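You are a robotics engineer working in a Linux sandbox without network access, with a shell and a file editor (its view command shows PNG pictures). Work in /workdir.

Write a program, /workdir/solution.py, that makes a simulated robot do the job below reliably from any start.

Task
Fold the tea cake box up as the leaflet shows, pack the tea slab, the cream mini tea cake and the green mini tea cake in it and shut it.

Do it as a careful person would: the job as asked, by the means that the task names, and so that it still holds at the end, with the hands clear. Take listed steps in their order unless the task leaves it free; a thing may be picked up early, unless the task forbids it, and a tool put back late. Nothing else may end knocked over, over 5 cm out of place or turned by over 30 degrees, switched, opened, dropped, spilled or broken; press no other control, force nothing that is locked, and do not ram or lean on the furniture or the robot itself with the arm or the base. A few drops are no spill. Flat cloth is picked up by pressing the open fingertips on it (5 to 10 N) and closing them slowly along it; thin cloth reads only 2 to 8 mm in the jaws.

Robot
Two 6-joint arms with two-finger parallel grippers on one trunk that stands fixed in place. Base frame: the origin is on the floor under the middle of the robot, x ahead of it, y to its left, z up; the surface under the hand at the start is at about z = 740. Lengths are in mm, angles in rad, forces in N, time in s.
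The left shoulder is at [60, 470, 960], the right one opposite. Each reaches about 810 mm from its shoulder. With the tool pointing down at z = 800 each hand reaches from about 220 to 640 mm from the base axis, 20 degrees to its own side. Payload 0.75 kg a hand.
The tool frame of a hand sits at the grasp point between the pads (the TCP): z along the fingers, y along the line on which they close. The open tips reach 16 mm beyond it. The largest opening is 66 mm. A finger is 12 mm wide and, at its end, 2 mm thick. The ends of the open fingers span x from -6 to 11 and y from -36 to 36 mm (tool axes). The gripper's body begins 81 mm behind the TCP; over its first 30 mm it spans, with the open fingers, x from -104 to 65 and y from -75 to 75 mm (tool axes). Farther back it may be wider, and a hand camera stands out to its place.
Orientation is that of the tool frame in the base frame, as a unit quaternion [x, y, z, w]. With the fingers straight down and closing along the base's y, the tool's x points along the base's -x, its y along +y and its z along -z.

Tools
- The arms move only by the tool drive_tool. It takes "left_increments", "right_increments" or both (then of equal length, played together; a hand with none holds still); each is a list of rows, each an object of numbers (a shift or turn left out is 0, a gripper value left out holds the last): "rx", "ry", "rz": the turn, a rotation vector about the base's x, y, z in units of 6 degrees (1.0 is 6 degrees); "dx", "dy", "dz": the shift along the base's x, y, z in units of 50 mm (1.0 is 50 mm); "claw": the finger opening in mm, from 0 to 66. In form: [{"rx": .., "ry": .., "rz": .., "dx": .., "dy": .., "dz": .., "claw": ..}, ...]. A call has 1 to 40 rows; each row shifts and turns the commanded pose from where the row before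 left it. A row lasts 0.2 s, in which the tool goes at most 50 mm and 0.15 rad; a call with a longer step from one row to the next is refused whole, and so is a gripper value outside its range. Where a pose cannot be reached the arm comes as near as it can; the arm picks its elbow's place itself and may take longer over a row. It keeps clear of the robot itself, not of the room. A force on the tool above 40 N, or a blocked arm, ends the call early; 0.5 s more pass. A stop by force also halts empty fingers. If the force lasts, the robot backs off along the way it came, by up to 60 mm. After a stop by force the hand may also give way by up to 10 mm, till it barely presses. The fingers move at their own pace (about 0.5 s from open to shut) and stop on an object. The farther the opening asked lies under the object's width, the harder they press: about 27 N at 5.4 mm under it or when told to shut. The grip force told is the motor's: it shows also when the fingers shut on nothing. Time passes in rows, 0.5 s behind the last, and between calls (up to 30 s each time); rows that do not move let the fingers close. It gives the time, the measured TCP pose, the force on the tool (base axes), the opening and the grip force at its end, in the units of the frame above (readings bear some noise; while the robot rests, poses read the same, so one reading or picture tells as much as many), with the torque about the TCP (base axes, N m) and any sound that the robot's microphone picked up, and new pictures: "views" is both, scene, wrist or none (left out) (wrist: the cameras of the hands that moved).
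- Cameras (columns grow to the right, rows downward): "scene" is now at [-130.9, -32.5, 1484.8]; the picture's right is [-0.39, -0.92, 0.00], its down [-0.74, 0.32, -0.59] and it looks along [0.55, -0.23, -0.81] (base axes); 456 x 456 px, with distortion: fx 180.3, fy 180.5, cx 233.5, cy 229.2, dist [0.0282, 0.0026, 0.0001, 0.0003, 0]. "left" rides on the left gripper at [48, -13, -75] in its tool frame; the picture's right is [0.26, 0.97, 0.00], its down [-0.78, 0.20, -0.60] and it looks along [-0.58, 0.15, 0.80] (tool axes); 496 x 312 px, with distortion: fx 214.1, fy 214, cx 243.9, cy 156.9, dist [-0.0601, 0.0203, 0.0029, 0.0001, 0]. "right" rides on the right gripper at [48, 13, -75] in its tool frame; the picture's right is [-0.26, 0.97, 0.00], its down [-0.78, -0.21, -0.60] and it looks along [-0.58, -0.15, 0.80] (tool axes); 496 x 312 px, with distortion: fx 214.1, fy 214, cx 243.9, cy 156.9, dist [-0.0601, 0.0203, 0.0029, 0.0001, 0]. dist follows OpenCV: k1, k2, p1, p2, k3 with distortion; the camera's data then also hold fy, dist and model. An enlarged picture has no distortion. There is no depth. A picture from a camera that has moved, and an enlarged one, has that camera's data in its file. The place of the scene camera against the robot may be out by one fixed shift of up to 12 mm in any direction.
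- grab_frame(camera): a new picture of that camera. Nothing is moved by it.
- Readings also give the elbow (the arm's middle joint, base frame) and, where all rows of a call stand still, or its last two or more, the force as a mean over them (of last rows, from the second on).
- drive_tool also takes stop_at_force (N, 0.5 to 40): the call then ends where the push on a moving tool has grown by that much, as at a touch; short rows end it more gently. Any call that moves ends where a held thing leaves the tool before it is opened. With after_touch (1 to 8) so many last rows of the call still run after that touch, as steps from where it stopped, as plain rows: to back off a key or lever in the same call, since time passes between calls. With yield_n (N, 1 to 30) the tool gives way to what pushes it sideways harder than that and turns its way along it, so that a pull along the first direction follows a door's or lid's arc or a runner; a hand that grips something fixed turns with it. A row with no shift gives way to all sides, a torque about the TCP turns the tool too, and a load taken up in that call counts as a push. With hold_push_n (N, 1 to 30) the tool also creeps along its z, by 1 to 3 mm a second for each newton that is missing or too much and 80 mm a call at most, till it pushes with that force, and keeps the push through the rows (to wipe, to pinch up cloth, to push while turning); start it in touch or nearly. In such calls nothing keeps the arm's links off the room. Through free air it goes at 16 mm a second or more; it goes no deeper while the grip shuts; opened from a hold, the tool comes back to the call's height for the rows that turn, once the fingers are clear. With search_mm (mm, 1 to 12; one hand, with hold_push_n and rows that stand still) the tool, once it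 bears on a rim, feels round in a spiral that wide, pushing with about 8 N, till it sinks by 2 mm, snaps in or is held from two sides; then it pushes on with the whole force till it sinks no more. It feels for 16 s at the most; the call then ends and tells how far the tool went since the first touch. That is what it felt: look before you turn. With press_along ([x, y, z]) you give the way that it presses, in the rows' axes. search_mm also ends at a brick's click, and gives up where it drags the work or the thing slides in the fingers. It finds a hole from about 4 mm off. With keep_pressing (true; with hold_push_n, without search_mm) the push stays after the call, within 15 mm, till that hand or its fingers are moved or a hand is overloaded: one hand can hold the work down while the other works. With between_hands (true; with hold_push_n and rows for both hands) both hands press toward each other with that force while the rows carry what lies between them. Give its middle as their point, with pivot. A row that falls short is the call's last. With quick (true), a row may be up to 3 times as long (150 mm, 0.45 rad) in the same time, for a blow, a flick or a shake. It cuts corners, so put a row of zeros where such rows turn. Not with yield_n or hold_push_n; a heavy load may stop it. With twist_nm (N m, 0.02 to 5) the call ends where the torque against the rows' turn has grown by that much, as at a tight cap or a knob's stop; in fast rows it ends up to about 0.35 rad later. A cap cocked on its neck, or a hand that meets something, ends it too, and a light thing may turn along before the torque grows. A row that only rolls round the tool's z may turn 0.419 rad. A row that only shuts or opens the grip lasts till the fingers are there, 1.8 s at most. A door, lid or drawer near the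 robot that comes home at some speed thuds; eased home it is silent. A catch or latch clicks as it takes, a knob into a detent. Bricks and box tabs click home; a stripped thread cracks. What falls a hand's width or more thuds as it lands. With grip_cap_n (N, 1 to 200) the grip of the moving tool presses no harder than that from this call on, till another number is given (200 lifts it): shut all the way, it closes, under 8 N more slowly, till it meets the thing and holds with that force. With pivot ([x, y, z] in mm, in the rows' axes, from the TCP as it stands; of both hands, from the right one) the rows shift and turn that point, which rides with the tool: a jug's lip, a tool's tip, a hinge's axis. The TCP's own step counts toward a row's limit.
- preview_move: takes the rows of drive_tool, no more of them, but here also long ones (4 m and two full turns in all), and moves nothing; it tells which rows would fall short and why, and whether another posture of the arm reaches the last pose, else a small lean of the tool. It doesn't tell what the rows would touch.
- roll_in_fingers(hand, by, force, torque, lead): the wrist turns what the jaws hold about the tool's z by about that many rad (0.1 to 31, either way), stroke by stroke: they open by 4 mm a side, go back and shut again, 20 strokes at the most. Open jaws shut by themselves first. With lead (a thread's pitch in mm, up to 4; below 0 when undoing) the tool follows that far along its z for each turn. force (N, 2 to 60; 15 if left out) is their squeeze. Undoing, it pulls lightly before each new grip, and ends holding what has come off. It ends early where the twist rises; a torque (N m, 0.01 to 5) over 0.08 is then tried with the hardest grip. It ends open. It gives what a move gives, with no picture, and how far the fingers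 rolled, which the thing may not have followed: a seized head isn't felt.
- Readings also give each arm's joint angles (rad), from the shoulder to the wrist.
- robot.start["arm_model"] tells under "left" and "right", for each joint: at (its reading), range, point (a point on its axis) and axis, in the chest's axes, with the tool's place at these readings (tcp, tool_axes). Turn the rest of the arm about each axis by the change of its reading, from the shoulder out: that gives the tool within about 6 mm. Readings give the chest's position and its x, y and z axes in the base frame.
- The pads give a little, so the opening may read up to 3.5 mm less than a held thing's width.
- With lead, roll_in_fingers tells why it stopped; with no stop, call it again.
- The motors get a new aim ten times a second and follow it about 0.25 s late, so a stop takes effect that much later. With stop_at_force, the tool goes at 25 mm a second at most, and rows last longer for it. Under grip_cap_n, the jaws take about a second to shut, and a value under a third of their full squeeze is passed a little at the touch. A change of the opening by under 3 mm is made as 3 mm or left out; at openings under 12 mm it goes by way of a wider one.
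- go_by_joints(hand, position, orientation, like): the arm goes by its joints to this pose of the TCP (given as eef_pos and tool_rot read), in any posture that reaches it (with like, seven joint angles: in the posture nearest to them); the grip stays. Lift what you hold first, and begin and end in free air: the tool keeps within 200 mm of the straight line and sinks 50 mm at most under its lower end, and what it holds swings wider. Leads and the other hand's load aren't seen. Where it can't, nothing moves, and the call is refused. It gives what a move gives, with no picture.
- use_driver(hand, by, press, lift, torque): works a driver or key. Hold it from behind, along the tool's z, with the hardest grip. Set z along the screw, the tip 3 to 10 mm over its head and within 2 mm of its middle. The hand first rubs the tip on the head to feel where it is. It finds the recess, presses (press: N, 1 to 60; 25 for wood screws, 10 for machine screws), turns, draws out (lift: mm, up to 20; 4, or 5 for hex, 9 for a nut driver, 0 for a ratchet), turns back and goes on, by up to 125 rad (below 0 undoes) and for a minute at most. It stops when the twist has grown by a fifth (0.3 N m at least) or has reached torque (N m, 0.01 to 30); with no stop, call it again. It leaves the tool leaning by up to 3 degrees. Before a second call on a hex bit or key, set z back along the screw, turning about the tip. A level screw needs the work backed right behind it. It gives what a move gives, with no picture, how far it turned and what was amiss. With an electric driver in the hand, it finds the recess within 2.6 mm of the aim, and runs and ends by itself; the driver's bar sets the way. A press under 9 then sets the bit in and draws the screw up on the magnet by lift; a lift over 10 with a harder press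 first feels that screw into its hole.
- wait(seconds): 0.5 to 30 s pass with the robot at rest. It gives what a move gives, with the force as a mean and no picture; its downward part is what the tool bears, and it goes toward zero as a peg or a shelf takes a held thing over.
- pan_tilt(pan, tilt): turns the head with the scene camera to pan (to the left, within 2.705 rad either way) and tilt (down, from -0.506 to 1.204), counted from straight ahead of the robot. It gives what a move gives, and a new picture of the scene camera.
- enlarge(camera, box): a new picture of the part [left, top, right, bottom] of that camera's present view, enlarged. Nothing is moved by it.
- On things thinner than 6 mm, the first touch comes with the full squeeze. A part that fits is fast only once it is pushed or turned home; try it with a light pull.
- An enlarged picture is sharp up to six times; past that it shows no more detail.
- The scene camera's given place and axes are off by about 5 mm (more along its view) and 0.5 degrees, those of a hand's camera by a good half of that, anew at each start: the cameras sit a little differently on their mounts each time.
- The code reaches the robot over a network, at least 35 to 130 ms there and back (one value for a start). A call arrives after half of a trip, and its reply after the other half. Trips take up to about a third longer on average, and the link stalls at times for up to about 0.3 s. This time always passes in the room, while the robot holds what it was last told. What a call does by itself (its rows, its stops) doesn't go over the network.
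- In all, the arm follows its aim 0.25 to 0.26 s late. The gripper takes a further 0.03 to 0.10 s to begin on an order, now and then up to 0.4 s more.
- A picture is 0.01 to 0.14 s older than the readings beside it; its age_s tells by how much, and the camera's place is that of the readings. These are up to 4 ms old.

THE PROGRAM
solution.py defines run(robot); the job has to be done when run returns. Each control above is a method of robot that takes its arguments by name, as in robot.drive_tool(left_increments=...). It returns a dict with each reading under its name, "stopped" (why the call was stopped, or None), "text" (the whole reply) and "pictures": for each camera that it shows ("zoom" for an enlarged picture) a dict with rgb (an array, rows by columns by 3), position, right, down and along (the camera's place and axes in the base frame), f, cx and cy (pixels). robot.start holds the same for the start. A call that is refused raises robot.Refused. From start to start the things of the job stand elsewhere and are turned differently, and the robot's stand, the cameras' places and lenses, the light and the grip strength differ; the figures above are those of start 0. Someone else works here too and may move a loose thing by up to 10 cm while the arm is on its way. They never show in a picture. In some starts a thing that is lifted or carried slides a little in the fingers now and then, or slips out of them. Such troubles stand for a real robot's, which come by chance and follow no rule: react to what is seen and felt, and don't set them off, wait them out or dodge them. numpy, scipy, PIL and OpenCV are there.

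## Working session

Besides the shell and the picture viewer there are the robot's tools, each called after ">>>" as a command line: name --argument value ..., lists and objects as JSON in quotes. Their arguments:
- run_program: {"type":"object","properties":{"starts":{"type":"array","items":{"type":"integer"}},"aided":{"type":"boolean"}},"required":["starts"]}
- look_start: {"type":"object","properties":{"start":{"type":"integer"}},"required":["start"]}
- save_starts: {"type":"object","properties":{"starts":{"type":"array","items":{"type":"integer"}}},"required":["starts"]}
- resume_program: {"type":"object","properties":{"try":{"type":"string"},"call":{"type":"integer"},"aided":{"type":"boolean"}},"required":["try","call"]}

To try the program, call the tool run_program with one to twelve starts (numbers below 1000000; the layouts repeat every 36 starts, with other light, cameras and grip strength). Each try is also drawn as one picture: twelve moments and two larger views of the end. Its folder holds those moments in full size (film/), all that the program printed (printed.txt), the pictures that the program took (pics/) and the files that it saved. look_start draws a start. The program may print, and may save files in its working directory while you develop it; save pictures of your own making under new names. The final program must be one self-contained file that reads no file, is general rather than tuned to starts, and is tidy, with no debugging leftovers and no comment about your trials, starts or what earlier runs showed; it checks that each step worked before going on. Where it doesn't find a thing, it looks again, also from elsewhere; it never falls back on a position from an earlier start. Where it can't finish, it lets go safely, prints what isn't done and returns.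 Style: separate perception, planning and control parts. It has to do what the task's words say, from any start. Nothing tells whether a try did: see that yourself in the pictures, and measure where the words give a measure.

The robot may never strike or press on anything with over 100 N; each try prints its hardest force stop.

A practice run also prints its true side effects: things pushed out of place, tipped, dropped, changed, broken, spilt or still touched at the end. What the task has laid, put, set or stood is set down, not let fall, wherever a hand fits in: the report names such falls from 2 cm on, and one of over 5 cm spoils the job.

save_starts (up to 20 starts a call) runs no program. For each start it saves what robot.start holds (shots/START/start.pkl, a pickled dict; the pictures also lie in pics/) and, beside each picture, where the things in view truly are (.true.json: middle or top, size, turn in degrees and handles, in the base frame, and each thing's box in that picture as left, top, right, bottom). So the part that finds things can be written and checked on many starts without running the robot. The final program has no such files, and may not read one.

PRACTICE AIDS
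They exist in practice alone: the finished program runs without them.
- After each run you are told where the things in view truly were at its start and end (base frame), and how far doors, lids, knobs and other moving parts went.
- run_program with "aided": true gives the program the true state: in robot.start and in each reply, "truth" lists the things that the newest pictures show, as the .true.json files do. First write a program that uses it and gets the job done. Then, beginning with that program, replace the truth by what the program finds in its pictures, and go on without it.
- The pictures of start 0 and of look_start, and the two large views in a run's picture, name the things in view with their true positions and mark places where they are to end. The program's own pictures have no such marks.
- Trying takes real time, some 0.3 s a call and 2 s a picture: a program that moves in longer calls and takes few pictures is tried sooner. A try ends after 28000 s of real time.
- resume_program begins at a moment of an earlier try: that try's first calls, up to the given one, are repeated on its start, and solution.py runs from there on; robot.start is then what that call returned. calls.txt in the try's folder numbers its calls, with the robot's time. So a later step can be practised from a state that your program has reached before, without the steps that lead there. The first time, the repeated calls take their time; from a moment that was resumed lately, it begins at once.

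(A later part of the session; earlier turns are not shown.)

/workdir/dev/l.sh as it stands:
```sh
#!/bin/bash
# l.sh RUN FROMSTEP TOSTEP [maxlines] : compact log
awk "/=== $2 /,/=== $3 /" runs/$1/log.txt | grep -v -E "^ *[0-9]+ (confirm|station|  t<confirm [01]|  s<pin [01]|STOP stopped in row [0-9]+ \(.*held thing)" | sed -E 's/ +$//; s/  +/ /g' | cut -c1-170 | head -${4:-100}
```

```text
truly, at the end (base frame, mm): tea cake box middle [411.0, 54.0, 741.0], turned -178.0 degrees; tea slab middle [419.0, 20.0, 753.0], turned 2.0 degrees; tea cake box inside top [411.0, 53.0, 743.0], turned -178.0 degrees; mini tea cake middle [446.0, 77.0, 753.0], turned -31.0 degrees; mini tea cake middle [371.0, 72.0, 753.0], turned 168.0 degrees; tea cake box lid flap middle [417.0, -131.0, 876.0], turned to 61.3 degrees (shut 90.0, open 0.0); tea cake box wall top middle [408.0, 118.0, 792.0], turned to 81.3 degrees (shut 90.0, open 0.0); tea cake box right lid wing middle [324.0, -88.0, 825.0], turned to 93.3 degrees (shut 90.0, open 0.0); tea cake box lid middle [416.0, -97.0, 811.0], turned to 21.4 degrees (shut 90.0, open 0.0); blue sample tube middle [428.0, -710.0, 803.0], turned -90.0 degrees; tea cake box front wall middle [408.0, 121.0, 767.0], turned to 89.5 degrees (shut 90.0, open 0.0); tea cake box inner wall middle [409.0, 114.0, 768.0], turned to 97.8 degrees (shut 90.0, open 0.0); leaflet middle [675.0, 321.0, 873.0], turned -83.0 degrees; tea cake box left lid wing middle [506.0, -82.0, 825.0], turned to 93.6 degrees (shut 90.0, open 0.0); tea cake box right side middle [314.0, 51.0, 767.0], turned to 88.8 degrees (shut 90.0, open 0.0); filling block middle [400.0, -770.0, 754.0], turned -90.0 degrees
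truly, parts that move: tea cake box back wall turns from 90 (shut) to 0 (open) degrees: -0 at the start, -0.8 to 61.6 on the way, 27.3 at the end; tea cake box right back ear turns from 90 (shut) to 0 (open) degrees: 0 at the start, -45.6 to 172 on the way, 94.2 at the end; tea cake box right side turns from 90 (shut) to 0 (open) degrees: 0 at the start, 0 to 152.6 on the way, 88.8 at the end; tea cake box lid turns from 90 (shut) to 0 (open) degrees: -0 at the start, -0.2 to 43.1 on the way, 21.4 at the end; tea cake box right lid wing turns from 90 (shut) to 0 (open) degrees: 0 at the start, 0 to 172 on the way, 93.3 at the end; tea cake box front wall turns from 90 (shut) to 0 (open) degrees: -0 at the start, -0.1 to 91.1 on the way, 89.5 at the end; tea cake box left back ear turns from 90 (shut) to 0 (open) degrees: 0 at the start, -32.6 to 172 on the way, 94 at the end; tea cake box left side turns from 90 (shut) to 0 (open) degrees: 0 at the start, 0 to 149.1 on the way, 88.8 at the end
 43 bench 230 576 box [353.3  79.8  30.3]
460 TROUBLE it did not hold
Stopped, because it did not hold. Not done: raise the back wall; shut the lid
461 end t=1136 fw=89 top=76 inn=98 bw=28 lid=21 flap=61 FS=90 Ffe=90 Fbe=95 Fw=95 NS=88 Nfe=90 Nbe=96 Nw=94

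start 7: the program ran to its end; ended at 1157 s after 481 calls; force stops 0; side effects: none; picture: runs/070_start7/film.png
truly, at the start (base frame, mm): tea cake box middle [488.0, 251.0, 741.0], turned 154.0 degrees; tea slab middle [592.0, -128.0, 750.0], turned 126.0 degrees; tea cake box inside top [487.0, 250.0, 743.0], turned 154.0 degrees; mini tea cake middle [374.0, -105.0, 750.0], turned 113.0 degrees; mini tea cake middle [472.0, -234.0, 750.0], turned 89.0 degrees; tea cake box back wall middle [448.0, 169.0, 741.0], turned to -0.0 degrees (shut 90.0, open 0.0); tea cake box right back ear middle [339.0, 222.0, 741.0], turned to 0.0 degrees (shut 90.0, open 0.0); tea cake box right lid wing middle [310.0, 136.0, 741.0], turned to 0.0 degrees (shut 90.0, open 0.0); tea cake box lid middle [411.0, 91.0, 741.0], turned to -0.0 degrees (shut 90.0, open 0.0); tea cake box right side middle [379.0, 304.0, 741.0], turned to 0.0 degrees (shut 90.0, open 0.0); tea cake box lid flap middle [375.0, 17.0, 741.0], turned to 0.0 degrees (shut 90.0, open 0.0); tea cake box left lid wing middle [509.0, 40.0, 741.0], turned to 0.0 degrees (shut 90.0, open 0.0); tea cake box left back ear middle [558.0, 116.0, 741.0], turned to 0.0 degrees (shut 90.0, open 0.0); tea cake box left side middle [598.0, 199.0, 741.0], turned to 0.0 degrees (shut 90.0, open 0.0); tea cake box front wall middle [528.0, 334.0, 741.0], turned to -0.0 degrees (shut 90.0, open 0.0); tea cake box right front ear middle [419.0, 387.0, 741.0], turned to -0.0 degrees (shut 90.0, open 0.0)
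truly, at the end (base frame, mm): tea cake box middle [394.0, 41.0, 741.0], turned 178.0 degrees; tea slab middle [399.0, 5.0, 753.0], turned -2.0 degrees; tea cake box inside top [394.0, 39.0, 743.0], turned 178.0 degrees; mini tea cake middle [432.0, 65.0, 753.0], turned 97.0 degrees; mini tea cake middle [356.0, 65.0, 753.0], turned 88.0 degrees; blue sample tube middle [528.0, -610.0, 803.0], turned -90.0 degrees; tea cake box wall top middle [396.0, 104.0, 792.0], turned to 82.0 degrees (shut 90.0, open 0.0); tea cake box front wall middle [397.0, 108.0, 767.0], turned to 89.5 degrees (shut 90.0, open 0.0); tea cake box inner wall middle [396.0, 101.0, 768.0], turned to 97.1 degrees (shut 90.0, open 0.0); tea cake box lid flap middle [396.0, 96.0, 768.0], turned to 85.9 degrees (shut 90.0, open 0.0); filling block middle [500.0, -670.0, 754.0], turned -90.0 degrees; tea cake box lid middle [394.0, 34.0, 790.0], turned to 93.9 degrees (shut 90.0, open 0.0); tea cake box right side middle [298.0, 44.0, 767.0], turned to 89.7 degrees (shut 90.0, open 0.0); tea cake box right lid wing middle [303.0, 40.0, 771.0], turned to 92.6 degrees (shut 90.0, open 0.0); tea cake box back wall middle [392.0, -27.0, 767.0], turned to 87.7 degrees (shut 90.0, open 0.0)
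truly, parts that move: tea cake box back wall turns from 90 (shut) to 0 (open) degrees: -0 at the start, -0.8 to 90.6 on the way, 87.7 at the end; tea cake box right back ear turns from 90 (shut) to 0 (open) degrees: 0 at the start, -58.2 to 172 on the way, 90.5 at the end; tea cake box right lid wing turns from 90 (shut) to 0 (open) degrees: 0 at the start, 0 to 172 on the way, 92.6 at the end; tea cake box lid turns from 90 (shut) to 0 (open) degrees: -0 at the start, -0.3 to 93.9 on the way, 93.9 at the end; tea cake box right side turns from 90 (shut) to 0 (open) degrees: 0 at the start, 0 to 156.2 on the way, 89.7 at the end; tea cake box lid flap turns from 90 (shut) to 0 (open) degrees: 0 at the start, 0 to 125.7 on the way, 85.9 at the end; tea cake box left lid wing turns from 90 (shut) to 0 (open) degrees: 0 at the start, 0 to 172 on the way, 93 at the end; tea cake box left back ear turns from 90 (shut) to 0 (open) degrees: 0 at the start, -34.8 to 172 on the way, 90.6 at the end
 39 bench 288 692 box [488.3 250.1 -25.8]
The box is folded, packed and shut.
481 end t=1157 fw=89 top=76 inn=98 bw=87 lid=102 flap=86 FS=90 Ffe=90 Fbe=95 Fw=95 NS=88 Nfe=91 Nbe=96 Nw=94

start 12: the program ran to its end; ended at 1035 s after 435 calls; force stops 0; side effects: none; picture: runs/070_start12/film.png
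truly, at the start (base frame, mm): tea cake box middle [309.0, 81.0, 741.0], turned -179.0 degrees; tea slab middle [504.0, -322.0, 750.0], turned -80.0 degrees; tea cake box inside top [309.0, 80.0, 743.0], turned -179.0 degrees; mini tea cake middle [296.0, -389.0, 750.0], turned -77.0 degrees; mini tea cake middle [393.0, -246.0, 750.0], turned -84.0 degrees; tea cake box back wall middle [311.0, -10.0, 741.0], turned to -0.0 degrees (shut 90.0, open 0.0); tea cake box left back ear middle [433.0, -7.0, 741.0], turned to 0.0 degrees (shut 90.0, open 0.0); tea cake box left side middle [431.0, 84.0, 741.0], turned to 0.0 degrees (shut 90.0, open 0.0); tea cake box lid middle [313.0, -97.0, 741.0], turned to -0.0 degrees (shut 90.0, open 0.0); tea cake box left lid wing middle [424.0, -97.0, 741.0], turned to 0.0 degrees (shut 90.0, open 0.0); tea cake box front wall middle [307.0, 173.0, 741.0], turned to -0.0 degrees (shut 90.0, open 0.0); tea cake box left front ear middle [429.0, 177.0, 741.0], turned to -0.0 degrees (shut 90.0, open 0.0); tea cake box wall top middle [307.0, 202.0, 741.0], turned to -0.0 degrees (shut 90.0, open 0.0); tea cake box lid flap middle [315.0, -179.0, 741.0], turned to 0.0 degrees (shut 90.0, open 0.0); tea cake box inner wall middle [306.0, 229.0, 741.0], turned to -0.0 degrees (shut 90.0, open 0.0); leaflet middle [681.0, -200.0, 873.0], turned 90.0 degrees
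truly, at the end (base frame, mm): tea cake box middle [389.0, 37.0, 741.0], turned 178.0 degrees; tea slab middle [396.0, 1.0, 753.0], turned -2.0 degrees; tea cake box inside top [389.0, 35.0, 743.0], turned 178.0 degrees; mini tea cake middle [425.0, 60.0, 753.0], turned -109.0 degrees; mini tea cake middle [347.0, 59.0, 753.0], turned -85.0 degrees; tea cake box wall top middle [390.0, 100.0, 792.0], turned to 82.0 degrees (shut 90.0, open 0.0); tea cake box front wall middle [391.0, 104.0, 767.0], turned to 89.5 degrees (shut 90.0, open 0.0); tea cake box inner wall middle [390.0, 97.0, 768.0], turned to 97.1 degrees (shut 90.0, open 0.0); tea cake box lid flap middle [390.0, 92.0, 765.0], turned to 84.8 degrees (shut 90.0, open 0.0); leaflet middle [683.0, 295.0, 873.0], turned -84.0 degrees; blue sample tube middle [428.0, -760.0, 803.0], turned -90.0 degrees; tea cake box right side middle [292.0, 40.0, 767.0], turned to 89.8 degrees (shut 90.0, open 0.0); tea cake box lid middle [388.0, 30.0, 789.0], turned to 94.9 degrees (shut 90.0, open 0.0); tea cake box right lid wing middle [297.0, 35.0, 770.0], turned to 92.5 degrees (shut 90.0, open 0.0); tea cake box back wall middle [387.0, -31.0, 767.0], turned to 87.7 degrees (shut 90.0, open 0.0); tea cake box right back ear middle [318.0, -24.0, 767.0], turned to 90.1 degrees (shut 90.0, open 0.0)
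truly, parts that move: tea cake box back wall turns from 90 (shut) to 0 (open) degrees: -0 at the start, -0.7 to 90.6 on the way, 87.7 at the end; tea cake box left back ear turns from 90 (shut) to 0 (open) degrees: 0 at the start, -33.9 to 172 on the way, 90.1 at the end; tea cake box left side turns from 90 (shut) to 0 (open) degrees: 0 at the start, 0 to 149.4 on the way, 88.9 at the end; tea cake box lid turns from 90 (shut) to 0 (open) degrees: -0 at the start, -0.2 to 94.9 on the way, 94.9 at the end; tea cake box left lid wing turns from 90 (shut) to 0 (open) degrees: 0 at the start, 0 to 172 on the way, 92.5 at the end; tea cake box front wall turns from 90 (shut) to 0 (open) degrees: -0 at the start, -0.1 to 91 on the way, 89.5 at the end; tea cake box left front ear turns from 90 (shut) to 0 (open) degrees: -0 at the start, -34 to 172 on the way, 89.6 at the end; tea cake box wall top turns from 90 (shut) to 0 (open) degrees: -0 at the start, -3.1 to 84.1 on the way, 82 at the end
 39 bench 236 596 box [313.4  80.1   1.4]
The box is folded, packed and shut.
435 end t=1035 fw=89 top=76 inn=98 bw=87 lid=102 flap=86 FS=90 Ffe=90 Fbe=95 Fw=95 NS=89 Nfe=90 Nbe=95 Nw=95

start 13: the program ran to its end; ended at 1231 s after 533 calls; force stops 0; side effects: none; picture: runs/070_start13/film.png
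truly, at the start (base frame, mm): tea cake box middle [452.0, 251.0, 741.0], turned -169.0 degrees; tea slab middle [366.0, -95.0, 750.0], turned 112.0 degrees; tea cake box inside top [453.0, 249.0, 743.0], turned -169.0 degrees; mini tea cake middle [497.0, -236.0, 750.0], turned -50.0 degrees; mini tea cake middle [547.0, -90.0, 750.0], turned 76.0 degrees; tea cake box right back ear middle [350.0, 138.0, 741.0], turned to 0.0 degrees (shut 90.0, open 0.0); tea cake box right side middle [333.0, 228.0, 741.0], turned to 0.0 degrees (shut 90.0, open 0.0); tea cake box back wall middle [470.0, 160.0, 741.0], turned to -0.0 degrees (shut 90.0, open 0.0); tea cake box right lid wing middle [378.0, 52.0, 741.0], turned to 0.0 degrees (shut 90.0, open 0.0); tea cake box lid middle [486.0, 75.0, 741.0], turned to -0.0 degrees (shut 90.0, open 0.0); tea cake box right front ear middle [316.0, 319.0, 741.0], turned to -0.0 degrees (shut 90.0, open 0.0); tea cake box front wall middle [435.0, 341.0, 741.0], turned to -0.0 degrees (shut 90.0, open 0.0); tea cake box wall top middle [430.0, 369.0, 741.0], turned to -0.0 degrees (shut 90.0, open 0.0); tea cake box left back ear middle [589.0, 184.0, 741.0], turned to 0.0 degrees (shut 90.0, open 0.0); tea cake box left side middle [572.0, 273.0, 741.0], turned to 0.0 degrees (shut 90.0, open 0.0); tea cake box lid flap middle [501.0, -5.0, 741.0], turned to 0.0 degrees (shut 90.0, open 0.0)
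truly, at the end (base frame, mm): tea cake box middle [400.0, 32.0, 741.0], turned 177.0 degrees; tea slab middle [410.0, -7.0, 753.0], turned 178.0 degrees; tea cake box inside top [399.0, 30.0, 743.0], turned 177.0 degrees; mini tea cake middle [439.0, 54.0, 753.0], turned -51.0 degrees; mini tea cake middle [362.0, 55.0, 753.0], turned 74.0 degrees; blue sample tube middle [528.0, -610.0, 803.0], turned -90.0 degrees; tea cake box wall top middle [402.0, 96.0, 792.0], turned to 80.1 degrees (shut 90.0, open 0.0); tea cake box front wall middle [403.0, 99.0, 767.0], turned to 89.5 degrees (shut 90.0, open 0.0); filling block middle [500.0, -670.0, 754.0], turned -90.0 degrees; tea cake box inner wall middle [402.0, 92.0, 768.0], turned to 99.0 degrees (shut 90.0, open 0.0); tea cake box lid flap middle [402.0, 87.0, 765.0], turned to 84.9 degrees (shut 90.0, open 0.0); tea cake box right side middle [303.0, 36.0, 767.0], turned to 89.8 degrees (shut 90.0, open 0.0); tea cake box right lid wing middle [308.0, 31.0, 770.0], turned to 91.7 degrees (shut 90.0, open 0.0); tea cake box lid middle [399.0, 25.0, 789.0], turned to 94.9 degrees (shut 90.0, open 0.0); tea cake box back wall middle [396.0, -35.0, 767.0], turned to 87.7 degrees (shut 90.0, open 0.0); tea cake box right back ear middle [328.0, -28.0, 767.0], turned to 90.0 degrees (shut 90.0, open 0.0)
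truly, parts that move: tea cake box right back ear turns from 90 (shut) to 0 (open) degrees: 0 at the start, -51.5 to 172 on the way, 90 at the end; tea cake box right side turns from 90 (shut) to 0 (open) degrees: 0 at the start, 0 to 154.3 on the way, 89.8 at the end; tea cake box back wall turns from 90 (shut) to 0 (open) degrees: -0 at the start, -0.4 to 90.6 on the way, 87.7 at the end; tea cake box right lid wing turns from 90 (shut) to 0 (open) degrees: 0 at the start, 0 to 172 on the way, 91.7 at the end; tea cake box lid turns from 90 (shut) to 0 (open) degrees: -0 at the start, -0.1 to 94.9 on the way, 94.9 at the end; tea cake box right front ear turns from 90 (shut) to 0 (open) degrees: -0 at the start, -51.5 to 172 on the way, 89.6 at the end; tea cake box front wall turns from 90 (shut) to 0 (open) degrees: -0 at the start, -0.1 to 91 on the way, 89.5 at the end; tea cake box wall top turns from 90 (shut) to 0 (open) degrees: -0 at the start, -0.5 to 82.7 on the way, 80.1 at the end
 39 bench 292 680 box [452.9 252.   11.1]
 53 TROUBLE the cream cake slipped out of the fingers
454 TROUBLE the cream cake slipped out of the fingers
The box is folded, packed and shut.
533 end t=1231 fw=89 top=76 inn=98 bw=87 lid=105 flap=86 FS=90 Ffe=90 Fbe=95 Fw=95 NS=88 Nfe=90 Nbe=95 Nw=94

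start 14: the program ran to its end; ended at 104 s after 48 calls; force stops 0; side effects: none; picture: runs/070_start14/film.png
truly, at the start (base frame, mm): tea cake box middle [454.0, 197.0, 741.0], turned 178.0 degrees; tea slab middle [534.0, -214.0, 750.0], turned 34.0 degrees; tea cake box inside top [454.0, 195.0, 743.0], turned 178.0 degrees; mini tea cake middle [363.0, -303.0, 750.0], turned 9.0 degrees; mini tea cake middle [342.0, -165.0, 750.0], turned -99.0 degrees; tea cake box lid flap middle [446.0, -63.0, 741.0], turned to 0.0 degrees (shut 90.0, open 0.0); tea cake box right lid wing middle [338.0, 19.0, 741.0], turned to 0.0 degrees (shut 90.0, open 0.0); tea cake box lid middle [449.0, 19.0, 741.0], turned to -0.0 degrees (shut 90.0, open 0.0); tea cake box right back ear middle [330.0, 109.0, 741.0], turned to 0.0 degrees (shut 90.0, open 0.0); tea cake box right side middle [332.0, 200.0, 741.0], turned to 0.0 degrees (shut 90.0, open 0.0); tea cake box back wall middle [451.0, 105.0, 741.0], turned to -0.0 degrees (shut 90.0, open 0.0); tea cake box left lid wing middle [559.0, 13.0, 741.0], turned to 0.0 degrees (shut 90.0, open 0.0); tea cake box right front ear middle [335.0, 293.0, 741.0], turned to -0.0 degrees (shut 90.0, open 0.0); tea cake box front wall middle [456.0, 289.0, 741.0], turned to -0.0 degrees (shut 90.0, open 0.0); tea cake box left back ear middle [572.0, 102.0, 741.0], turned to 0.0 degrees (shut 90.0, open 0.0); tea cake box wall top middle [457.0, 317.0, 741.0], turned to -0.0 degrees (shut 90.0, open 0.0)
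truly, at the end (base frame, mm): tea cake box middle [454.0, 197.0, 741.0], turned 178.0 degrees; tea slab middle [534.0, -214.0, 750.0], turned 34.0 degrees; tea cake box inside top [454.0, 195.0, 743.0], turned 178.0 degrees; mini tea cake middle [363.0, -303.0, 750.0], turned 9.0 degrees; mini tea cake middle [342.0, -165.0, 750.0], turned -99.0 degrees; tea cake box right front ear middle [335.0, 293.0, 741.0], turned to -0.0 degrees (shut 90.0, open 0.0); tea cake box inner wall middle [458.0, 345.0, 741.0], turned to -0.0 degrees (shut 90.0, open 0.0); tea cake box wall top middle [457.0, 317.0, 741.0], turned to -0.0 degrees (shut 90.0, open 0.0); tea cake box front wall middle [456.0, 289.0, 741.0], turned to -0.0 degrees (shut 90.0, open 0.0); tea cake box right side middle [332.0, 200.0, 741.0], turned to 0.0 degrees (shut 90.0, open 0.0); blue sample tube middle [478.0, -660.0, 803.0], turned -90.0 degrees; tea cake box left front ear middle [578.0, 286.0, 741.0], turned to -0.0 degrees (shut 90.0, open 0.0); tea cake box right back ear middle [330.0, 109.0, 741.0], turned to 0.0 degrees (shut 90.0, open 0.0); filling block middle [450.0, -720.0, 754.0], turned -90.0 degrees; tea cake box back wall middle [451.0, 105.0, 741.0], turned to -0.0 degrees (shut 90.0, open 0.0); tea cake box left side middle [575.0, 193.0, 741.0], turned to 0.0 degrees (shut 90.0, open 0.0)
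truly, parts that move: tea cake box lid flap turns from 90 (shut) to 0 (open) degrees: 0 at the start, 0 to 0 on the way, 0 at the end; tea cake box right lid wing turns from 90 (shut) to 0 (open) degrees: 0 at the start, 0 to 0 on the way, 0 at the end; tea cake box lid turns from 90 (shut) to 0 (open) degrees: -0 at the start, -0 to -0 on the way, -0 at the end; tea cake box right back ear turns from 90 (shut) to 0 (open) degrees: 0 at the start, 0 to 0 on the way, 0 at the end; tea cake box right side turns from 90 (shut) to 0 (open) degrees: 0 at the start, 0 to 0 on the way, 0 at the end; tea cake box back wall turns from 90 (shut) to 0 (open) degrees: -0 at the start, -0 to -0 on the way, -0 at the end; tea cake box left lid wing turns from 90 (shut) to 0 (open) degrees: 0 at the start, 0 to 0 on the way, 0 at the end; tea cake box right front ear turns from 90 (shut) to 0 (open) degrees: -0 at the start, -0 to -0 on the way, -0 at the end
 46 TROUBLE the tea slab or the cream cake or the green cake is not to be seen
Stopped, because the tea slab or the cream cake or the green cake is not to be seen. Not done: find the things; fold the far side wall; fold the near side wall; fold the far back ear in; fold the far front ear in; fold the near back ear in; fold the near front ear in; bend the inner wall up; crease the inner wall; roll the front wall over the ears; fold the far wing; fold the near wing; fold the flap; pack the tea slab; pack the cream cake; pack the green cake; raise the back wall; shut the lid
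 48 end t=104 fw=0 top=0 inn=0 bw=0 lid=0 flap=0 FS=0 Ffe=0 Fbe=0 Fw=0 NS=0 Nfe=0 Nbe=0 Nw=0

start 15: the program ran to its end; ended at 1116 s after 470 calls; force stops 0; side effects: none; picture: runs/070_start15/film.png
truly, at the start (base frame, mm): tea cake box middle [501.0, 282.0, 741.0], turned 150.0 degrees; tea slab middle [337.0, -138.0, 750.0], turned 25.0 degrees; tea cake box inside top [500.0, 281.0, 743.0], turned 150.0 degrees; mini tea cake middle [541.0, -33.0, 750.0], turned 42.0 degrees; mini tea cake middle [446.0, -118.0, 750.0], turned -70.0 degrees; tea cake box back wall middle [455.0, 203.0, 742.0], turned to 0.0 degrees (shut 90.0, open 0.0); tea cake box right side middle [396.0, 343.0, 742.0], turned to 0.0 degrees (shut 90.0, open 0.0); tea cake box right back ear middle [350.0, 265.0, 742.0], turned to 0.0 degrees (shut 90.0, open 0.0); tea cake box front wall middle [548.0, 361.0, 741.0], turned to 0.0 degrees (shut 90.0, open 0.0); tea cake box right front ear middle [443.0, 423.0, 741.0], turned to 0.0 degrees (shut 90.0, open 0.0); tea cake box wall top middle [562.0, 386.0, 741.0], turned to 0.0 degrees (shut 90.0, open 0.0); tea cake box lid middle [411.0, 128.0, 742.0], turned to -0.0 degrees (shut 90.0, open 0.0); tea cake box left side middle [606.0, 221.0, 741.0], turned to -0.0 degrees (shut 90.0, open 0.0); tea cake box right lid wing middle [314.0, 181.0, 742.0], turned to 0.0 degrees (shut 90.0, open 0.0); tea cake box inner wall middle [576.0, 410.0, 741.0], turned to 0.0 degrees (shut 90.0, open 0.0); tea cake box left back ear middle [560.0, 142.0, 742.0], turned to 0.0 degrees (shut 90.0, open 0.0)
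truly, at the end (base frame, mm): tea cake box middle [389.0, 36.0, 741.0], turned 178.0 degrees; tea slab middle [396.0, 0.0, 753.0], turned -1.0 degrees; tea cake box inside top [389.0, 34.0, 743.0], turned 178.0 degrees; mini tea cake middle [427.0, 56.0, 753.0], turned -109.0 degrees; mini tea cake middle [349.0, 57.0, 753.0], turned -71.0 degrees; blue sample tube middle [478.0, -560.0, 803.0], turned -90.0 degrees; filling block middle [450.0, -620.0, 754.0], turned -90.0 degrees; tea cake box wall top middle [391.0, 99.0, 792.0], turned to 81.5 degrees (shut 90.0, open 0.0); tea cake box front wall middle [391.0, 103.0, 767.0], turned to 89.5 degrees (shut 90.0, open 0.0); tea cake box inner wall middle [391.0, 96.0, 768.0], turned to 97.6 degrees (shut 90.0, open 0.0); tea cake box lid flap middle [391.0, 91.0, 766.0], turned to 85.2 degrees (shut 90.0, open 0.0); tea cake box lid middle [389.0, 29.0, 789.0], turned to 94.5 degrees (shut 90.0, open 0.0); tea cake box right side middle [293.0, 38.0, 767.0], turned to 89.8 degrees (shut 90.0, open 0.0); tea cake box right lid wing middle [298.0, 34.0, 770.0], turned to 92.5 degrees (shut 90.0, open 0.0); tea cake box back wall middle [387.0, -32.0, 767.0], turned to 87.7 degrees (shut 90.0, open 0.0); tea cake box right back ear middle [319.0, -25.0, 767.0], turned to 90.1 degrees (shut 90.0, open 0.0)
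truly, parts that move: tea cake box back wall turns from 90 (shut) to 0 (open) degrees: 0 at the start, -0.6 to 90.6 on the way, 87.7 at the end; tea cake box right side turns from 90 (shut) to 0 (open) degrees: 0 at the start, 0 to 159.9 on the way, 89.8 at the end; tea cake box right back ear turns from 90 (shut) to 0 (open) degrees: 0 at the start, -69.1 to 172 on the way, 90.1 at the end; tea cake box front wall turns from 90 (shut) to 0 (open) degrees: 0 at the start, -0.1 to 90.6 on the way, 89.5 at the end; tea cake box right front ear turns from 90 (shut) to 0 (open) degrees: 0 at the start, -73.6 to 172 on the way, 89.6 at the end; tea cake box wall top turns from 90 (shut) to 0 (open) degrees: 0 at the start, -3.1 to 83.4 on the way, 81.5 at the end; tea cake box lid turns from 90 (shut) to 0 (open) degrees: -0 at the start, -0.2 to 94.5 on the way, 94.5 at the end; tea cake box left side turns from 90 (shut) to 0 (open) degrees: -0 at the start, -0 to 149.6 on the way, 88.8 at the end
 39 bench 252 644 box [505.6 283.6 -30.2]
The box is folded, packed and shut.
470 end t=1116 fw=89 top=77 inn=98 bw=87 lid=102 flap=86 FS=90 Ffe=90 Fbe=95 Fw=96 NS=88 Nfe=90 Nbe=96 Nw=94

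start 16: the program ran to its end; ended at 1202 s after 485 calls; force stops 0; side effects: none; picture: runs/070_start16/film.png
truly, at the start (base frame, mm): tea cake box middle [392.0, 168.0, 741.0], turned 163.0 degrees; tea slab middle [562.0, -193.0, 750.0], turned -17.0 degrees; tea cake box inside top [391.0, 166.0, 743.0], turned 163.0 degrees; mini tea cake middle [443.0, -218.0, 750.0], turned -99.0 degrees; mini tea cake middle [455.0, -333.0, 750.0], turned 28.0 degrees; tea cake box back wall middle [364.0, 80.0, 741.0], turned to -0.0 degrees (shut 90.0, open 0.0); tea cake box right back ear middle [248.0, 117.0, 741.0], turned to 0.0 degrees (shut 90.0, open 0.0); tea cake box right side middle [275.0, 204.0, 741.0], turned to 0.0 degrees (shut 90.0, open 0.0); tea cake box right lid wing middle [232.0, 28.0, 741.0], turned to 0.0 degrees (shut 90.0, open 0.0); tea cake box lid middle [338.0, -3.0, 741.0], turned to -0.0 degrees (shut 90.0, open 0.0); tea cake box front wall middle [419.0, 255.0, 741.0], turned to -0.0 degrees (shut 90.0, open 0.0); tea cake box left lid wing middle [443.0, -38.0, 741.0], turned to 0.0 degrees (shut 90.0, open 0.0); tea cake box right front ear middle [303.0, 292.0, 741.0], turned to -0.0 degrees (shut 90.0, open 0.0); tea cake box lid flap middle [314.0, -81.0, 741.0], turned to 0.0 degrees (shut 90.0, open 0.0); leaflet middle [731.0, -150.0, 873.0], turned 90.0 degrees; tea cake box wall top middle [427.0, 282.0, 741.0], turned to -0.0 degrees (shut 90.0, open 0.0)
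truly, at the end (base frame, mm): tea cake box middle [403.0, 61.0, 741.0], turned -178.0 degrees; tea slab middle [412.0, 28.0, 753.0], turned 3.0 degrees; tea cake box inside top [403.0, 59.0, 743.0], turned -178.0 degrees; mini tea cake middle [440.0, 87.0, 753.0], turned -109.0 degrees; mini tea cake middle [363.0, 82.0, 753.0], turned 31.0 degrees; tea cake box wall top middle [401.0, 124.0, 792.0], turned to 79.3 degrees (shut 90.0, open 0.0); tea cake box front wall middle [401.0, 127.0, 767.0], turned to 89.5 degrees (shut 90.0, open 0.0); tea cake box inner wall middle [401.0, 120.0, 768.0], turned to 99.8 degrees (shut 90.0, open 0.0); tea cake box lid flap middle [401.0, 116.0, 771.0], turned to 87.6 degrees (shut 90.0, open 0.0); blue sample tube middle [478.0, -710.0, 803.0], turned -90.0 degrees; tea cake box lid middle [404.0, 54.0, 792.0], turned to 92.1 degrees (shut 90.0, open 0.0); tea cake box right lid wing middle [313.0, 53.0, 773.0], turned to 93.1 degrees (shut 90.0, open 0.0); tea cake box right side middle [307.0, 57.0, 767.0], turned to 89.7 degrees (shut 90.0, open 0.0)
truly, parts that move: tea cake box back wall turns from 90 (shut) to 0 (open) degrees: -0 at the start, -0.7 to 90.6 on the way, 87.6 at the end; tea cake box right back ear turns from 90 (shut) to 0 (open) degrees: 0 at the start, -64.8 to 172 on the way, 91.4 at the end; tea cake box right side turns from 90 (shut) to 0 (open) degrees: 0 at the start, 0 to 159.1 on the way, 89.7 at the end; tea cake box right lid wing turns from 90 (shut) to 0 (open) degrees: 0 at the start, 0 to 172 on the way, 93.1 at the end; tea cake box lid turns from 90 (shut) to 0 (open) degrees: -0 at the start, -0.3 to 92.2 on the way, 92.1 at the end; tea cake box front wall turns from 90 (shut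) to 0 (open) degrees: -0 at the start, -0.1 to 90.6 on the way, 89.5 at the end; tea cake box left lid wing turns from 90 (shut) to 0 (open) degrees: 0 at the start, 0 to 172 on the way, 93.6 at the end; tea cake box right front ear turns from 90 (shut) to 0 (open) degrees: -0 at the start, -70.6 to 172 on the way, 89.6 at the end
 39 bench 252 640 box [396.1 167.5 -17.5]
205 TROUBLE the fingertip slipped off the edge
The box is folded, packed and shut.
485 end t=1202 fw=89 top=76 inn=98 bw=87 lid=95 flap=86 FS=90 Ffe=90 Fbe=96 Fw=96 NS=88 Nfe=90 Nbe=95 Nw=94
```

```bash
cd /workdir; dev/l.sh 070_start2 16 99 24; dev/l.sh 070_start4 16 99 14; dev/l.sh 070_start14 0 1 40; cat /tmp/dryj.txt | cut -c1-400
```

```text
423 === 16 raise the back wall t=971
429 pin L[-2,4,5] e[-2,0,3] F[1,0,20] o0
431 grip R[1,-248,16] e[1,0,0] F[-3,-3,3] o35
432 grip R[3,-247,16] e[3,1,0] F[-1,-2,3] o2 flap=62
433 lift_lid R[2,-214,150] e[2,-1,-1] F[1,1,-3] o50 flap=60 bw=22
434 raise_lid R[-2,-66,150] e[-2,2,-1] F[-5,-5,0] o0 lid=48 bw=56 box=[400, 56, 2]
435 raise_lid R[1,-235,134] e[1,-2,-3] F[4,1,-4] o0 bw=24
438 t<look 1.00/585 [398.9 51.7 1.4] err [-1.1 -4.3 -0.6] bw=24(24) lid=23(23) flap=59(60) lid=23
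441 pin L[-3,3,3] e[-3,-1,1] F[2,-3,17] o0
442 s<pin FAIL 1.00/2 [398.7 52.2 1.6] err [-1.3 -3.8 -0.4]
444 raise_lid R[-2,-68,151] e[-2,1,0] F[-6,-5,0] o0 lid=45 bw=59
445 raise_lid R[0,-234,134] e[0,-1,-4] F[4,2,-4] o0 bw=25
448 t<look 0.94/482 [398.5 52.1 1.4] err [-1.5 -3.9 -0.6] bw=25(25) lid=23(23) flap=60(60) lid=23
451 pin L[-2,6,3] e[-2,2,0] F[0,0,20] o0
452 s<pin FAIL 1.50/3 [398.4 52.3 1.4] err [-0.6 -3.7 -0.6]
454 raise_lid R[-3,-66,152] e[-3,2,1] F[-5,-6,1] o0 lid=46 bw=59
455 raise_lid R[1,-234,134] e[1,-1,-3] F[4,2,-3] o0 bw=25
458 t<look 0.94/556 [398.4 52.1 1.4] err [-0.6 -3.9 -0.6] bw=25(25) lid=23(23) flap=60(60) lid=23
461 pin L[-3,4,3] e[-3,0,0] F[-2,3,21] o0
462 s<pin FAIL 1.00/2 [398.3 52.4 1.4] err [-0.7 -3.6 -0.6]
464 raise_lid R[-2,-67,151] e[-2,1,0] F[-5,-7,1] o0 lid=45 bw=59
465 raise_lid R[1,-236,135] e[1,-3,-3] F[5,2,-4] o0 bw=25
468 t<look 0.94/556 [398.3 52. 1.4] err [-0.7 -4. -0.6] bw=26(25) lid=23(23) flap=60(60) lid=23
471 pin L[0,5,3] e[0,1,0] F[3,-3,18] o0
405 === 16 raise the back wall t=950
411 pin L[-2,3,3] e[-2,-1,0] F[-1,1,21] o0
413 grip R[0,-249,14] e[0,-1,-2] F[-4,-3,2] o34
414 grip R[1,-246,15] e[1,3,-2] F[-2,-2,2] o2 flap=62
415 lift_lid R[-1,-212,148] e[-1,1,-3] F[-1,0,-4] o50 bw=22
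416 raise_lid R[-2,-68,149] e[-2,1,-2] F[-4,-5,1] o0 bw=59 lid=42 box=[409, 57, 2]
417 raise_lid R[0,-234,134] e[0,-1,-4] F[5,2,-4] o0 bw=25
420 t<look 0.95/559 [403.1 55.7 1.6] err [-6.9 -0.3 -0.4] bw=25(25) lid=21(21) flap=60(61) lid=21
423 pin L[-3,2,2] e[-3,-2,-1] F[-2,2,22] o0
424 s<pin FAIL 1.00/1 [403.2 55.8 1.7] err [-6.8 -0.2 -0.3]
426 raise_lid R[-2,-67,149] e[-2,1,-2] F[-5,-5,0] o0 bw=61 lid=43
427 raise_lid R[0,-233,134] e[0,0,-3] F[4,2,-4] o0 bw=26
430 t<look 0.94/552 [403.3 55.9 1.7] err [-6.7 -0.1 -0.3] bw=26(26) lid=22(21) flap=61(61) lid=21
433 pin L[-2,4,2] e[-2,0,-1] F[-1,2,22] o0 box=[410, 55, 2]
 1 === 0 find the things t=1
 6 t<find_box 1.00/377 [468.4 202. -1.7] err [14.4 5. 0.3] box=[454, 197, -2]
 20 t<look 1.00/376 [458.9 195.8 -1.8] err [ 4.9 -1.2 0.2]
 34 t<look 0.99/374 [456.4 194. -2.1] err [ 2.4 -3. -0.1]
 35 find_tea tea slab [ 532. -216. 30.] 0.61
 36 tea slab scene FAIL 0.60/49 [ 533.4 -217.5 31.8 739.3] shift [ 1.4 -1.5 1.8 -0.7] true [ 534. -214. 750.] 34.0
 36 find_tea cream cake [ 360. -304. 0.] 0.50
 37 find_tea green cake [ 340. -164. 0.] 0.72
 40 find_tea tea slab [ 528. -216. 30.] 0.58
 41 tea slab scene FAIL 0.56/46 [ 530.6 -217.2 31.7 739.3] shift [ 2.6 -1.2 1.7 -0.7] true [ 534. -214. 750.] 34.0
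 44 find_tea tea slab [ 536. -216. 30.] 0.61
 45 tea slab scene FAIL 0.59/48 [ 536.2 -218.4 31.8 739.3] shift [ 0.2 -2.4 1.8 -0.7] true [ 534. -214. 750.] 34.0
 46 TROUBLE the tea slab or the cream cake or the green cake is not to be seen
 47 let_go L[-137,203,250] e[-2,3,0] F[0,0,0] o66 R[-105,-599,252] e[-1,0,2] F[3,-1,1] o66
 48 let_go L[-137,203,250] e[-2,3,0] F[0,-1,1] o66 R[-105,-599,252] e[-1,0,2] F[3,1,0] o66
 48 end t=104 fw=0 top=0 inn=0 bw=0 lid=0 flap=0 FS=0 Ffe=0 Fbe=0 Fw=0 NS=0 Nfe=0 Nbe=0 Nw=0
== layout 0 [318.4  71.9  -0.1]
The box is folded, packed and shut.
   calls 264 pics 104 time 801 [[318, 55, 0], [416, 55, 0], [392, 55, 0], [384, 47, 0], [387, 115, 0], [392, 45, 0]]
    4:swing_ear<try_ear stand=7; 7:pin<try_fold hands=11 room=5; 7:touch_down<pry hands=11; 7:bite<pry hands=6 room=5; 7:pry<try_fold hands=1; 7:pry<try_fold hands=3; 7:pry<try_fold hands=4; 7:pry<try_fold hands=5; 7:pry<try_fold hands=6; 7:pry<try_fold hands=7; 7:lift_clear<fold hands=6 room=5; 7:lift_clear<fold hands=12; 9:nudge_wall<try_front hands=9; 9:roll_inner_wall<try_front hands=11; 9:rol
== layout 1 [454.7 256.9 -38.1]
The box is folded, packed and shut.
   calls 287 pics 112 time 846 [[364, 55, 0], [416, 55, 0], [384, 47, 0], [378, 115, 0], [403, 115, 0], [392, 45, 0]]
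    1:push_over<try_fold hands=4; 1:push_over<try_fold hands=6; 2:touch_down<pry plate=3; 2:bite<pry plate=3; 2:bite<push_over plate=3; 2:push_over<try_fold hands=14; 7:confirm<pin hands=14; 7:pin<try_fold hands=11; 7:touch_down<pry hands=11; 7:bite<pry hands=4; 7:pry<try_fold hands=-2; 7:pry<try_fold hands=0; 7:pry<try_fold hands=-0; 7:pry<try_fold hands=-1; 7:pry<try_fold hands=-3; 7:pry<try_fol
== layout 2 [490.9 215.7 -14.6]
   TROUBLE step 3 the right hand cannot reach [491.  48. 766.]
   TROUBLE step 3 the right hand cannot reach [491.  48. 766.]
   TROUBLE step 3 the right hand cannot reach [491.  48. 766.]
Stopped, because the right hand cannot reach [491.  48. 766.]. Not done: fold the far back ear in; fold the far front ear in; fold the near back ear in; fold the near front ear in; bend the inner wall up; crease the inner wall; roll the front wall over the ears; fold the far wing; fold the near wing; fold the flap; pack the tea slab; pack the cream cake; pack the green cake; raise the back wall; s
   calls 109 pics 49 time 333 [[364, 55, 0], [474, 55, 0], [474, 55, 0], [474, 55, 0], [474, 55, 0], [392, 55, 0]]
    
== layout 3 [415.3 173.7 -22.3]
The box is folded, packed and shut.
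   calls 280 pics 111 time 830 [[364, 55, 0], [416, 55, 0], [392, 55, 0], [393, 55, 0], [379, 115, 0], [405, 115, 0], [391, 45, 0]]
    2:touch_down<pry plate=3; 2:bite<pry plate=3; 2:bite<push_over plate=3; 5:swing_ear<try_ear plate=4; 6:swing_ear<try_ear plate=7; 7:confirm<pin hands=13; 7:pin<try_fold hands=12; 7:touch_down<pry hands=13; 7:bite<pry hands=5; 7:pry<try_fold hands=5; 7:pry<try_fold hands=10; 7:pry<try_fold hands=11; 7:pry<try_fold hands=13; 7:pry<try_fold hands=12; 7:pry<try_fold hands=9; 7:pry<try_fold hands=6
== layout 4 [359.   79.1  30.3]
The box is folded, packed and shut.
   calls 271 pics 110 time 813 [[359, 55, 0], [416, 55, 0], [387, 55, 0], [393, 55, 0], [384, 47, 0], [370, 115, 0], [403, 115, 0], [392, 45, 0]]
    2:touch_down<pry plate=3; 2:bite<pry plate=3; 2:bite<push_over plate=3; 6:swing_ear<try_ear plate=7; 7:confirm<pin hands=13; 7:pin<try_fold hands=12; 7:touch_down<pry hands=13; 7:bite<pry hands=5; 7:pry<try_fold hands=5; 7:pry<try_fold hands=10; 7:pry<try_fold hands=11; 7:pry<try_fold hands=12; 7:pry<try_fold hands=9; 7:pry<try_fold hands=6; 7:pry<try_fold hands=3; 7:pry<try_fold hands=-1; 7:l
== layout 5 [393.7 103.8  -2.9]
The box is folded, packed and shut.
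   calls 272 pics 110 time 815 [[324, 55, 0], [416, 55, 0], [343, 55, 0], [393, 55, 0], [350, 47, 0], [332, 115, 0], [403, 115, 0], [388, 45, 0]]
    1:touch_down<pry stand=10; 1:bite<pry stand=10; 1:bite<push_over stand=10; 4:confirm<pin stand=6; 4:pin<try_ear stand=6; 4:swing_ear<try_ear stand=-4; 6:swing_ear<try_ear plate=9; 7:pin<try_fold hands=12; 7:touch_down<pry hands=12; 7:bite<pry hands=6; 7:pry<try_fold hands=1; 7:pry<try_fold hands=3; 7:pry<try_fold hands=4; 7:pry<try_fold hands=5; 7:pry<try_fold hands=6; 7:pry<try_fold hands=7; 
== layout 6 [416.9 108.4 -26. ]
The box is folded, packed and shut.
   calls 291 pics 115 time 863 [[364, 55, 0], [431, 55, 0], [392, 55, 0], [393, 55, 0], [379, 115, 0], [421, 115, 0], [392, 45, 0]]
    1:push_over<try_fold hands=12; 6:swing_ear<try_ear plate=7; 7:bite<pry hands=12; 7:pry<try_fold hands=9; 7:pry<try_fold hands=13; 7:pry<try_fold hands=12; 7:pry<try_fold hands=10; 7:pry<try_fold hands=7; 7:lift_clear<fold hands=12; 9:nudge_wall<try_front hands=12; 9:roll_inner_wall<try_front hands=14; 9:roll_inner_wall<try_front hands=9; 9:roll_inner_wall<try_front hands=4; 9:roll_inner_wall<t
== layout 7 [488.2 251.2 -25.8]
The box is folded, packed and shut.
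   calls 295 pics 117 time 869 [[364, 55, 0], [467, 55, 0], [392, 55, 0], [386, 47, 0], [386, 47, 0], [382, 115, 0], [457, 115, 0], [392, 45, 0]]
    7:bite<pry hands=12; 7:pry<try_fold hands=12; 7:pry<try_fold hands=15; 7:pry<try_fold hands=9; 7:pry<try_fold hands=7; 7:pry<try_fold hands=6; 7:pry<try_fold hands=5; 7:lift_clear<fold hands=6; 7:lift_clear<fold hands=14; 9:nudge_wall<try_front hands=15; 9:park<look hands=4; 10:push_over<try_fold hands=14; 17:tip_lid<try_shut card=-13
== layout 8 [343. 135.  -1.]
The box is folded, packed and shut.
   calls 308 pics 126 time 941 [[316, 55, 0], [412, 55, 0], [412, 55, 0], [412, 55, 0], [412, 55, 0], [336, 55, 0], [393, 55, 0], [345, 47, 0], [326, 115, 0], [326, 115, 0], [326, 115, 0], [326, 115, 0], [403, 115, 0], [380, 45, 0]]
    1:set_down<carry J5=8; 1:lift_clear<clear_lane J5=6; 1:park<look J5=9; 2:station<try_fold stand=1; 2:drag<station stand=-30; 2:park<look stand=-30; 2:confirm<station stand=-50; 2:station<try_fold stand=-62; 2:drag<station stand=-54; 2:confirm<station stand=-15; 2:station<try_fold stand=-26; 7:bite<pry hands=10; 7:pry<try_fold hands=11; 7:pry<try_fold hands=14; 7:pry<try_fold hands=7; 7:pry<try
== layout 9 [495.  192.7 -15.2]
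The box is folded, packed and shut.
   calls 291 pics 115 time 858 [[364, 55, 0], [471, 55, 0], [392, 55, 0], [393, 55, 0], [386, 115, 0], [461, 115, 0], [392, 45, 0]]
    5:swing_ear<try_ear plate=0; 7:bite<pry hands=14; 7:pry<try_fold hands=13; 7:pry<try_fold hands=14; 7:pry<try_fold hands=12; 7:pry<try_fold hands=10; 7:pry<try_fold hands=8; 7:pry<try_fold hands=7; 7:lift_clear<fold hands=9; 10:push_over<try_fold hands=15; 17:tip_lid<try_shut card=-13
== layout 10 [324.9 215.8  15. ]
The box is folded, packed and shut.
   calls 297 pics 118 time 876 [[325, 55, 0], [416, 55, 0], [355, 55, 0], [393, 55, 0], [362, 47, 0], [344, 115, 0], [403, 115, 0], [392, 45, 0]]
    2:touch_down<pry plate=8; 2:bite<pry plate=8; 2:bite<push_over plate=8; 4:swing_ear<try_ear stand=4; 7:bite<pry hands=11; 7:pry<try_fold hands=8; 7:pry<try_fold hands=13; 7:pry<try_fold hands=11; 7:pry<try_fold hands=9; 7:pry<try_fold hands=10; 7:pry<try_fold hands=6; 7:lift_clear<fold hands=11; 9:nudge_wall<try_front hands=14 plate=6; 9:roll_inner_wall<try_front hands=10; 9:roll_inner_wall<tr
== layout 11 [443.9 121.5 -19.1]
   TROUBLE step 10 the right hand cannot reach [551. -58. 749.]
   TROUBLE step 10 the right hand cannot reach [551. -58. 749.]
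   TROUBLE step 10 the right hand cannot reach [551. -58. 749.]
Stopped, because the right hand cannot reach [551. -58. 749.]. Not done: fold the far wing; fold the near wing; fold the flap; pack the tea slab; pack the cream cake; pack the green cake; raise the back wall; shut the lid
   calls 208 pics 79 time 612 [[364, 55, 0], [474, 55, 0], [474, 55, 0], [474, 55, 0], [392, 55, 0], [390, 47, 0], [388, 115, 0], [388, 115, 0], [388, 115, 0]]
    5:swing_ear<try_ear plate=9; 7:pin<try_fold room=5; 7:bite<pry hands=11 room=5; 7:pry<try_fold hands=9; 7:pry<try_fold hands=13; 7:pry<try_fold hands=12; 7:pry<try_fold hands=10; 7:pry<try_fold hands=7; 7:lift_clear<fold hands=12 room=5; 9:nudge_wall<try_front hands=12; 9:roll_inner_wall<try_front hands=14; 9:roll_inner_wall<try_front hands=9; 9:roll_inner_wall<try_front hands=4; 9:roll_inner_
```

```bash
cd /workdir; ls runs/070_start2/film runs/070_start2/pics | tail -32 | tr '\n' ' '; for s in 2 4 9 6 3 44 7 12 13 15 16; do echo "-- $s $(grep -h -A12 '=== 16' runs/070_start$s/log.txt | grep -m1 raise_lid | cut -c1-110)"; awk '/=== 16/{exit} {print}' runs/070_start$s/log.txt | grep -o -E "(Fbe|Nbe|FS|NS|Fw|Nw)=[0-9]+( |$)" | awk -F= '{a[$1]=$2} END{for(k in a) printf "%s=%s ", k, a[k]; print ""}'; done
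```

```text
492_zoom.json 492_zoom.png 494_right.json 494_right.png 495_zoom.json 495_zoom.png 500_zoom.json 500_zoom.png 502_zoom.json 502_zoom.png 504_right.json 504_right.png 505_zoom.json 505_zoom.png 511_zoom.json 511_zoom.png 513_zoom.json 513_zoom.png 515_right.json 515_right.png 516_zoom.json 516_zoom.png 521_zoom.json 521_zoom.png 523_zoom.json 523_zoom.png 525_right.json 525_right.png 526_zoom.json 526_zoom.png 532_zoom.json 532_zoom.png -- 2 434 raise_lid R[-2,-66,150] e[-2,2,-1] F[-5,-5,0] o0 lid=48 bw=56 box=[400, 56, 2] 
Nw=93  Fbe=90  Nbe=94  NS=89  Fw=94  FS=89  
-- 4 416 raise_lid R[-2,-68,149] e[-2,1,-2] F[-4,-5,1] o0 bw=59 lid=42 box=[409, 57, 2] 
Nw=93  Fbe=94  Nbe=94  NS=89  Fw=94  FS=89  
-- 9 455 raise_lid R[-3,-66,150] e[-3,3,-2] F[-4,-6,1] o0 lid=8 bw=86 
Nw=93  Fbe=90  Nbe=91  NS=88  Fw=94  FS=88  
-- 6 471 raise_lid R[-1,-67,152] e[-1,1,0] F[-5,-4,0] o0 bw=85 lid=8 box=[396, 47, 0] 
Nw=94  Fbe=92  Nbe=91  NS=88  Fw=94  FS=88  
-- 3 447 raise_lid R[-1,-68,154] e[-1,0,3] F[-5,-7,0] o0 bw=69 lid=30 box=[393, 49, 0] 
Nw=93  Fbe=91  Nbe=90  NS=88  Fw=94  FS=88  
-- 44 442 raise_lid R[-4,-68,147] e[-4,1,-5] F[-4,-6,0] o0 bw=85 lid=8 
Nw=93  Fbe=90  Nbe=89  NS=89  Fw=94  FS=89  
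-- 7 462 raise_lid R[-1,-69,149] e[-1,-1,-2] F[-5,-8,0] o0 bw=85 lid=8 
Nw=94  Fbe=94  Nbe=93  NS=88  Fw=94  FS=88  
-- 12 416 raise_lid R[-5,-69,146] e[-5,0,-5] F[-6,-6,0] o0 bw=85 lid=8 
Nw=94  Fbe=92  Nbe=92  NS=88  Fw=94  FS=88  
-- 13 514 raise_lid R[-3,-68,146] e[-3,1,-5] F[-4,-6,0] o0 bw=85 lid=8 
Nw=93  Fbe=89  Nbe=94  NS=89  Fw=94  FS=88  
-- 15 451 raise_lid R[-3,-68,148] e[-3,1,-3] F[-6,-6,0] o0 bw=85 lid=8 
Nw=94  Fbe=94  Nbe=93  NS=88  Fw=94  FS=88  
-- 16 436 raise_lid R[-2,-66,154] e[-2,2,3] F[-5,-6,0] o0 bw=61 lid=41 box=[401, 60, 3] 
Nw=93  Fbe=93  Nbe=93  NS=88  Fw=94  FS=88  
```

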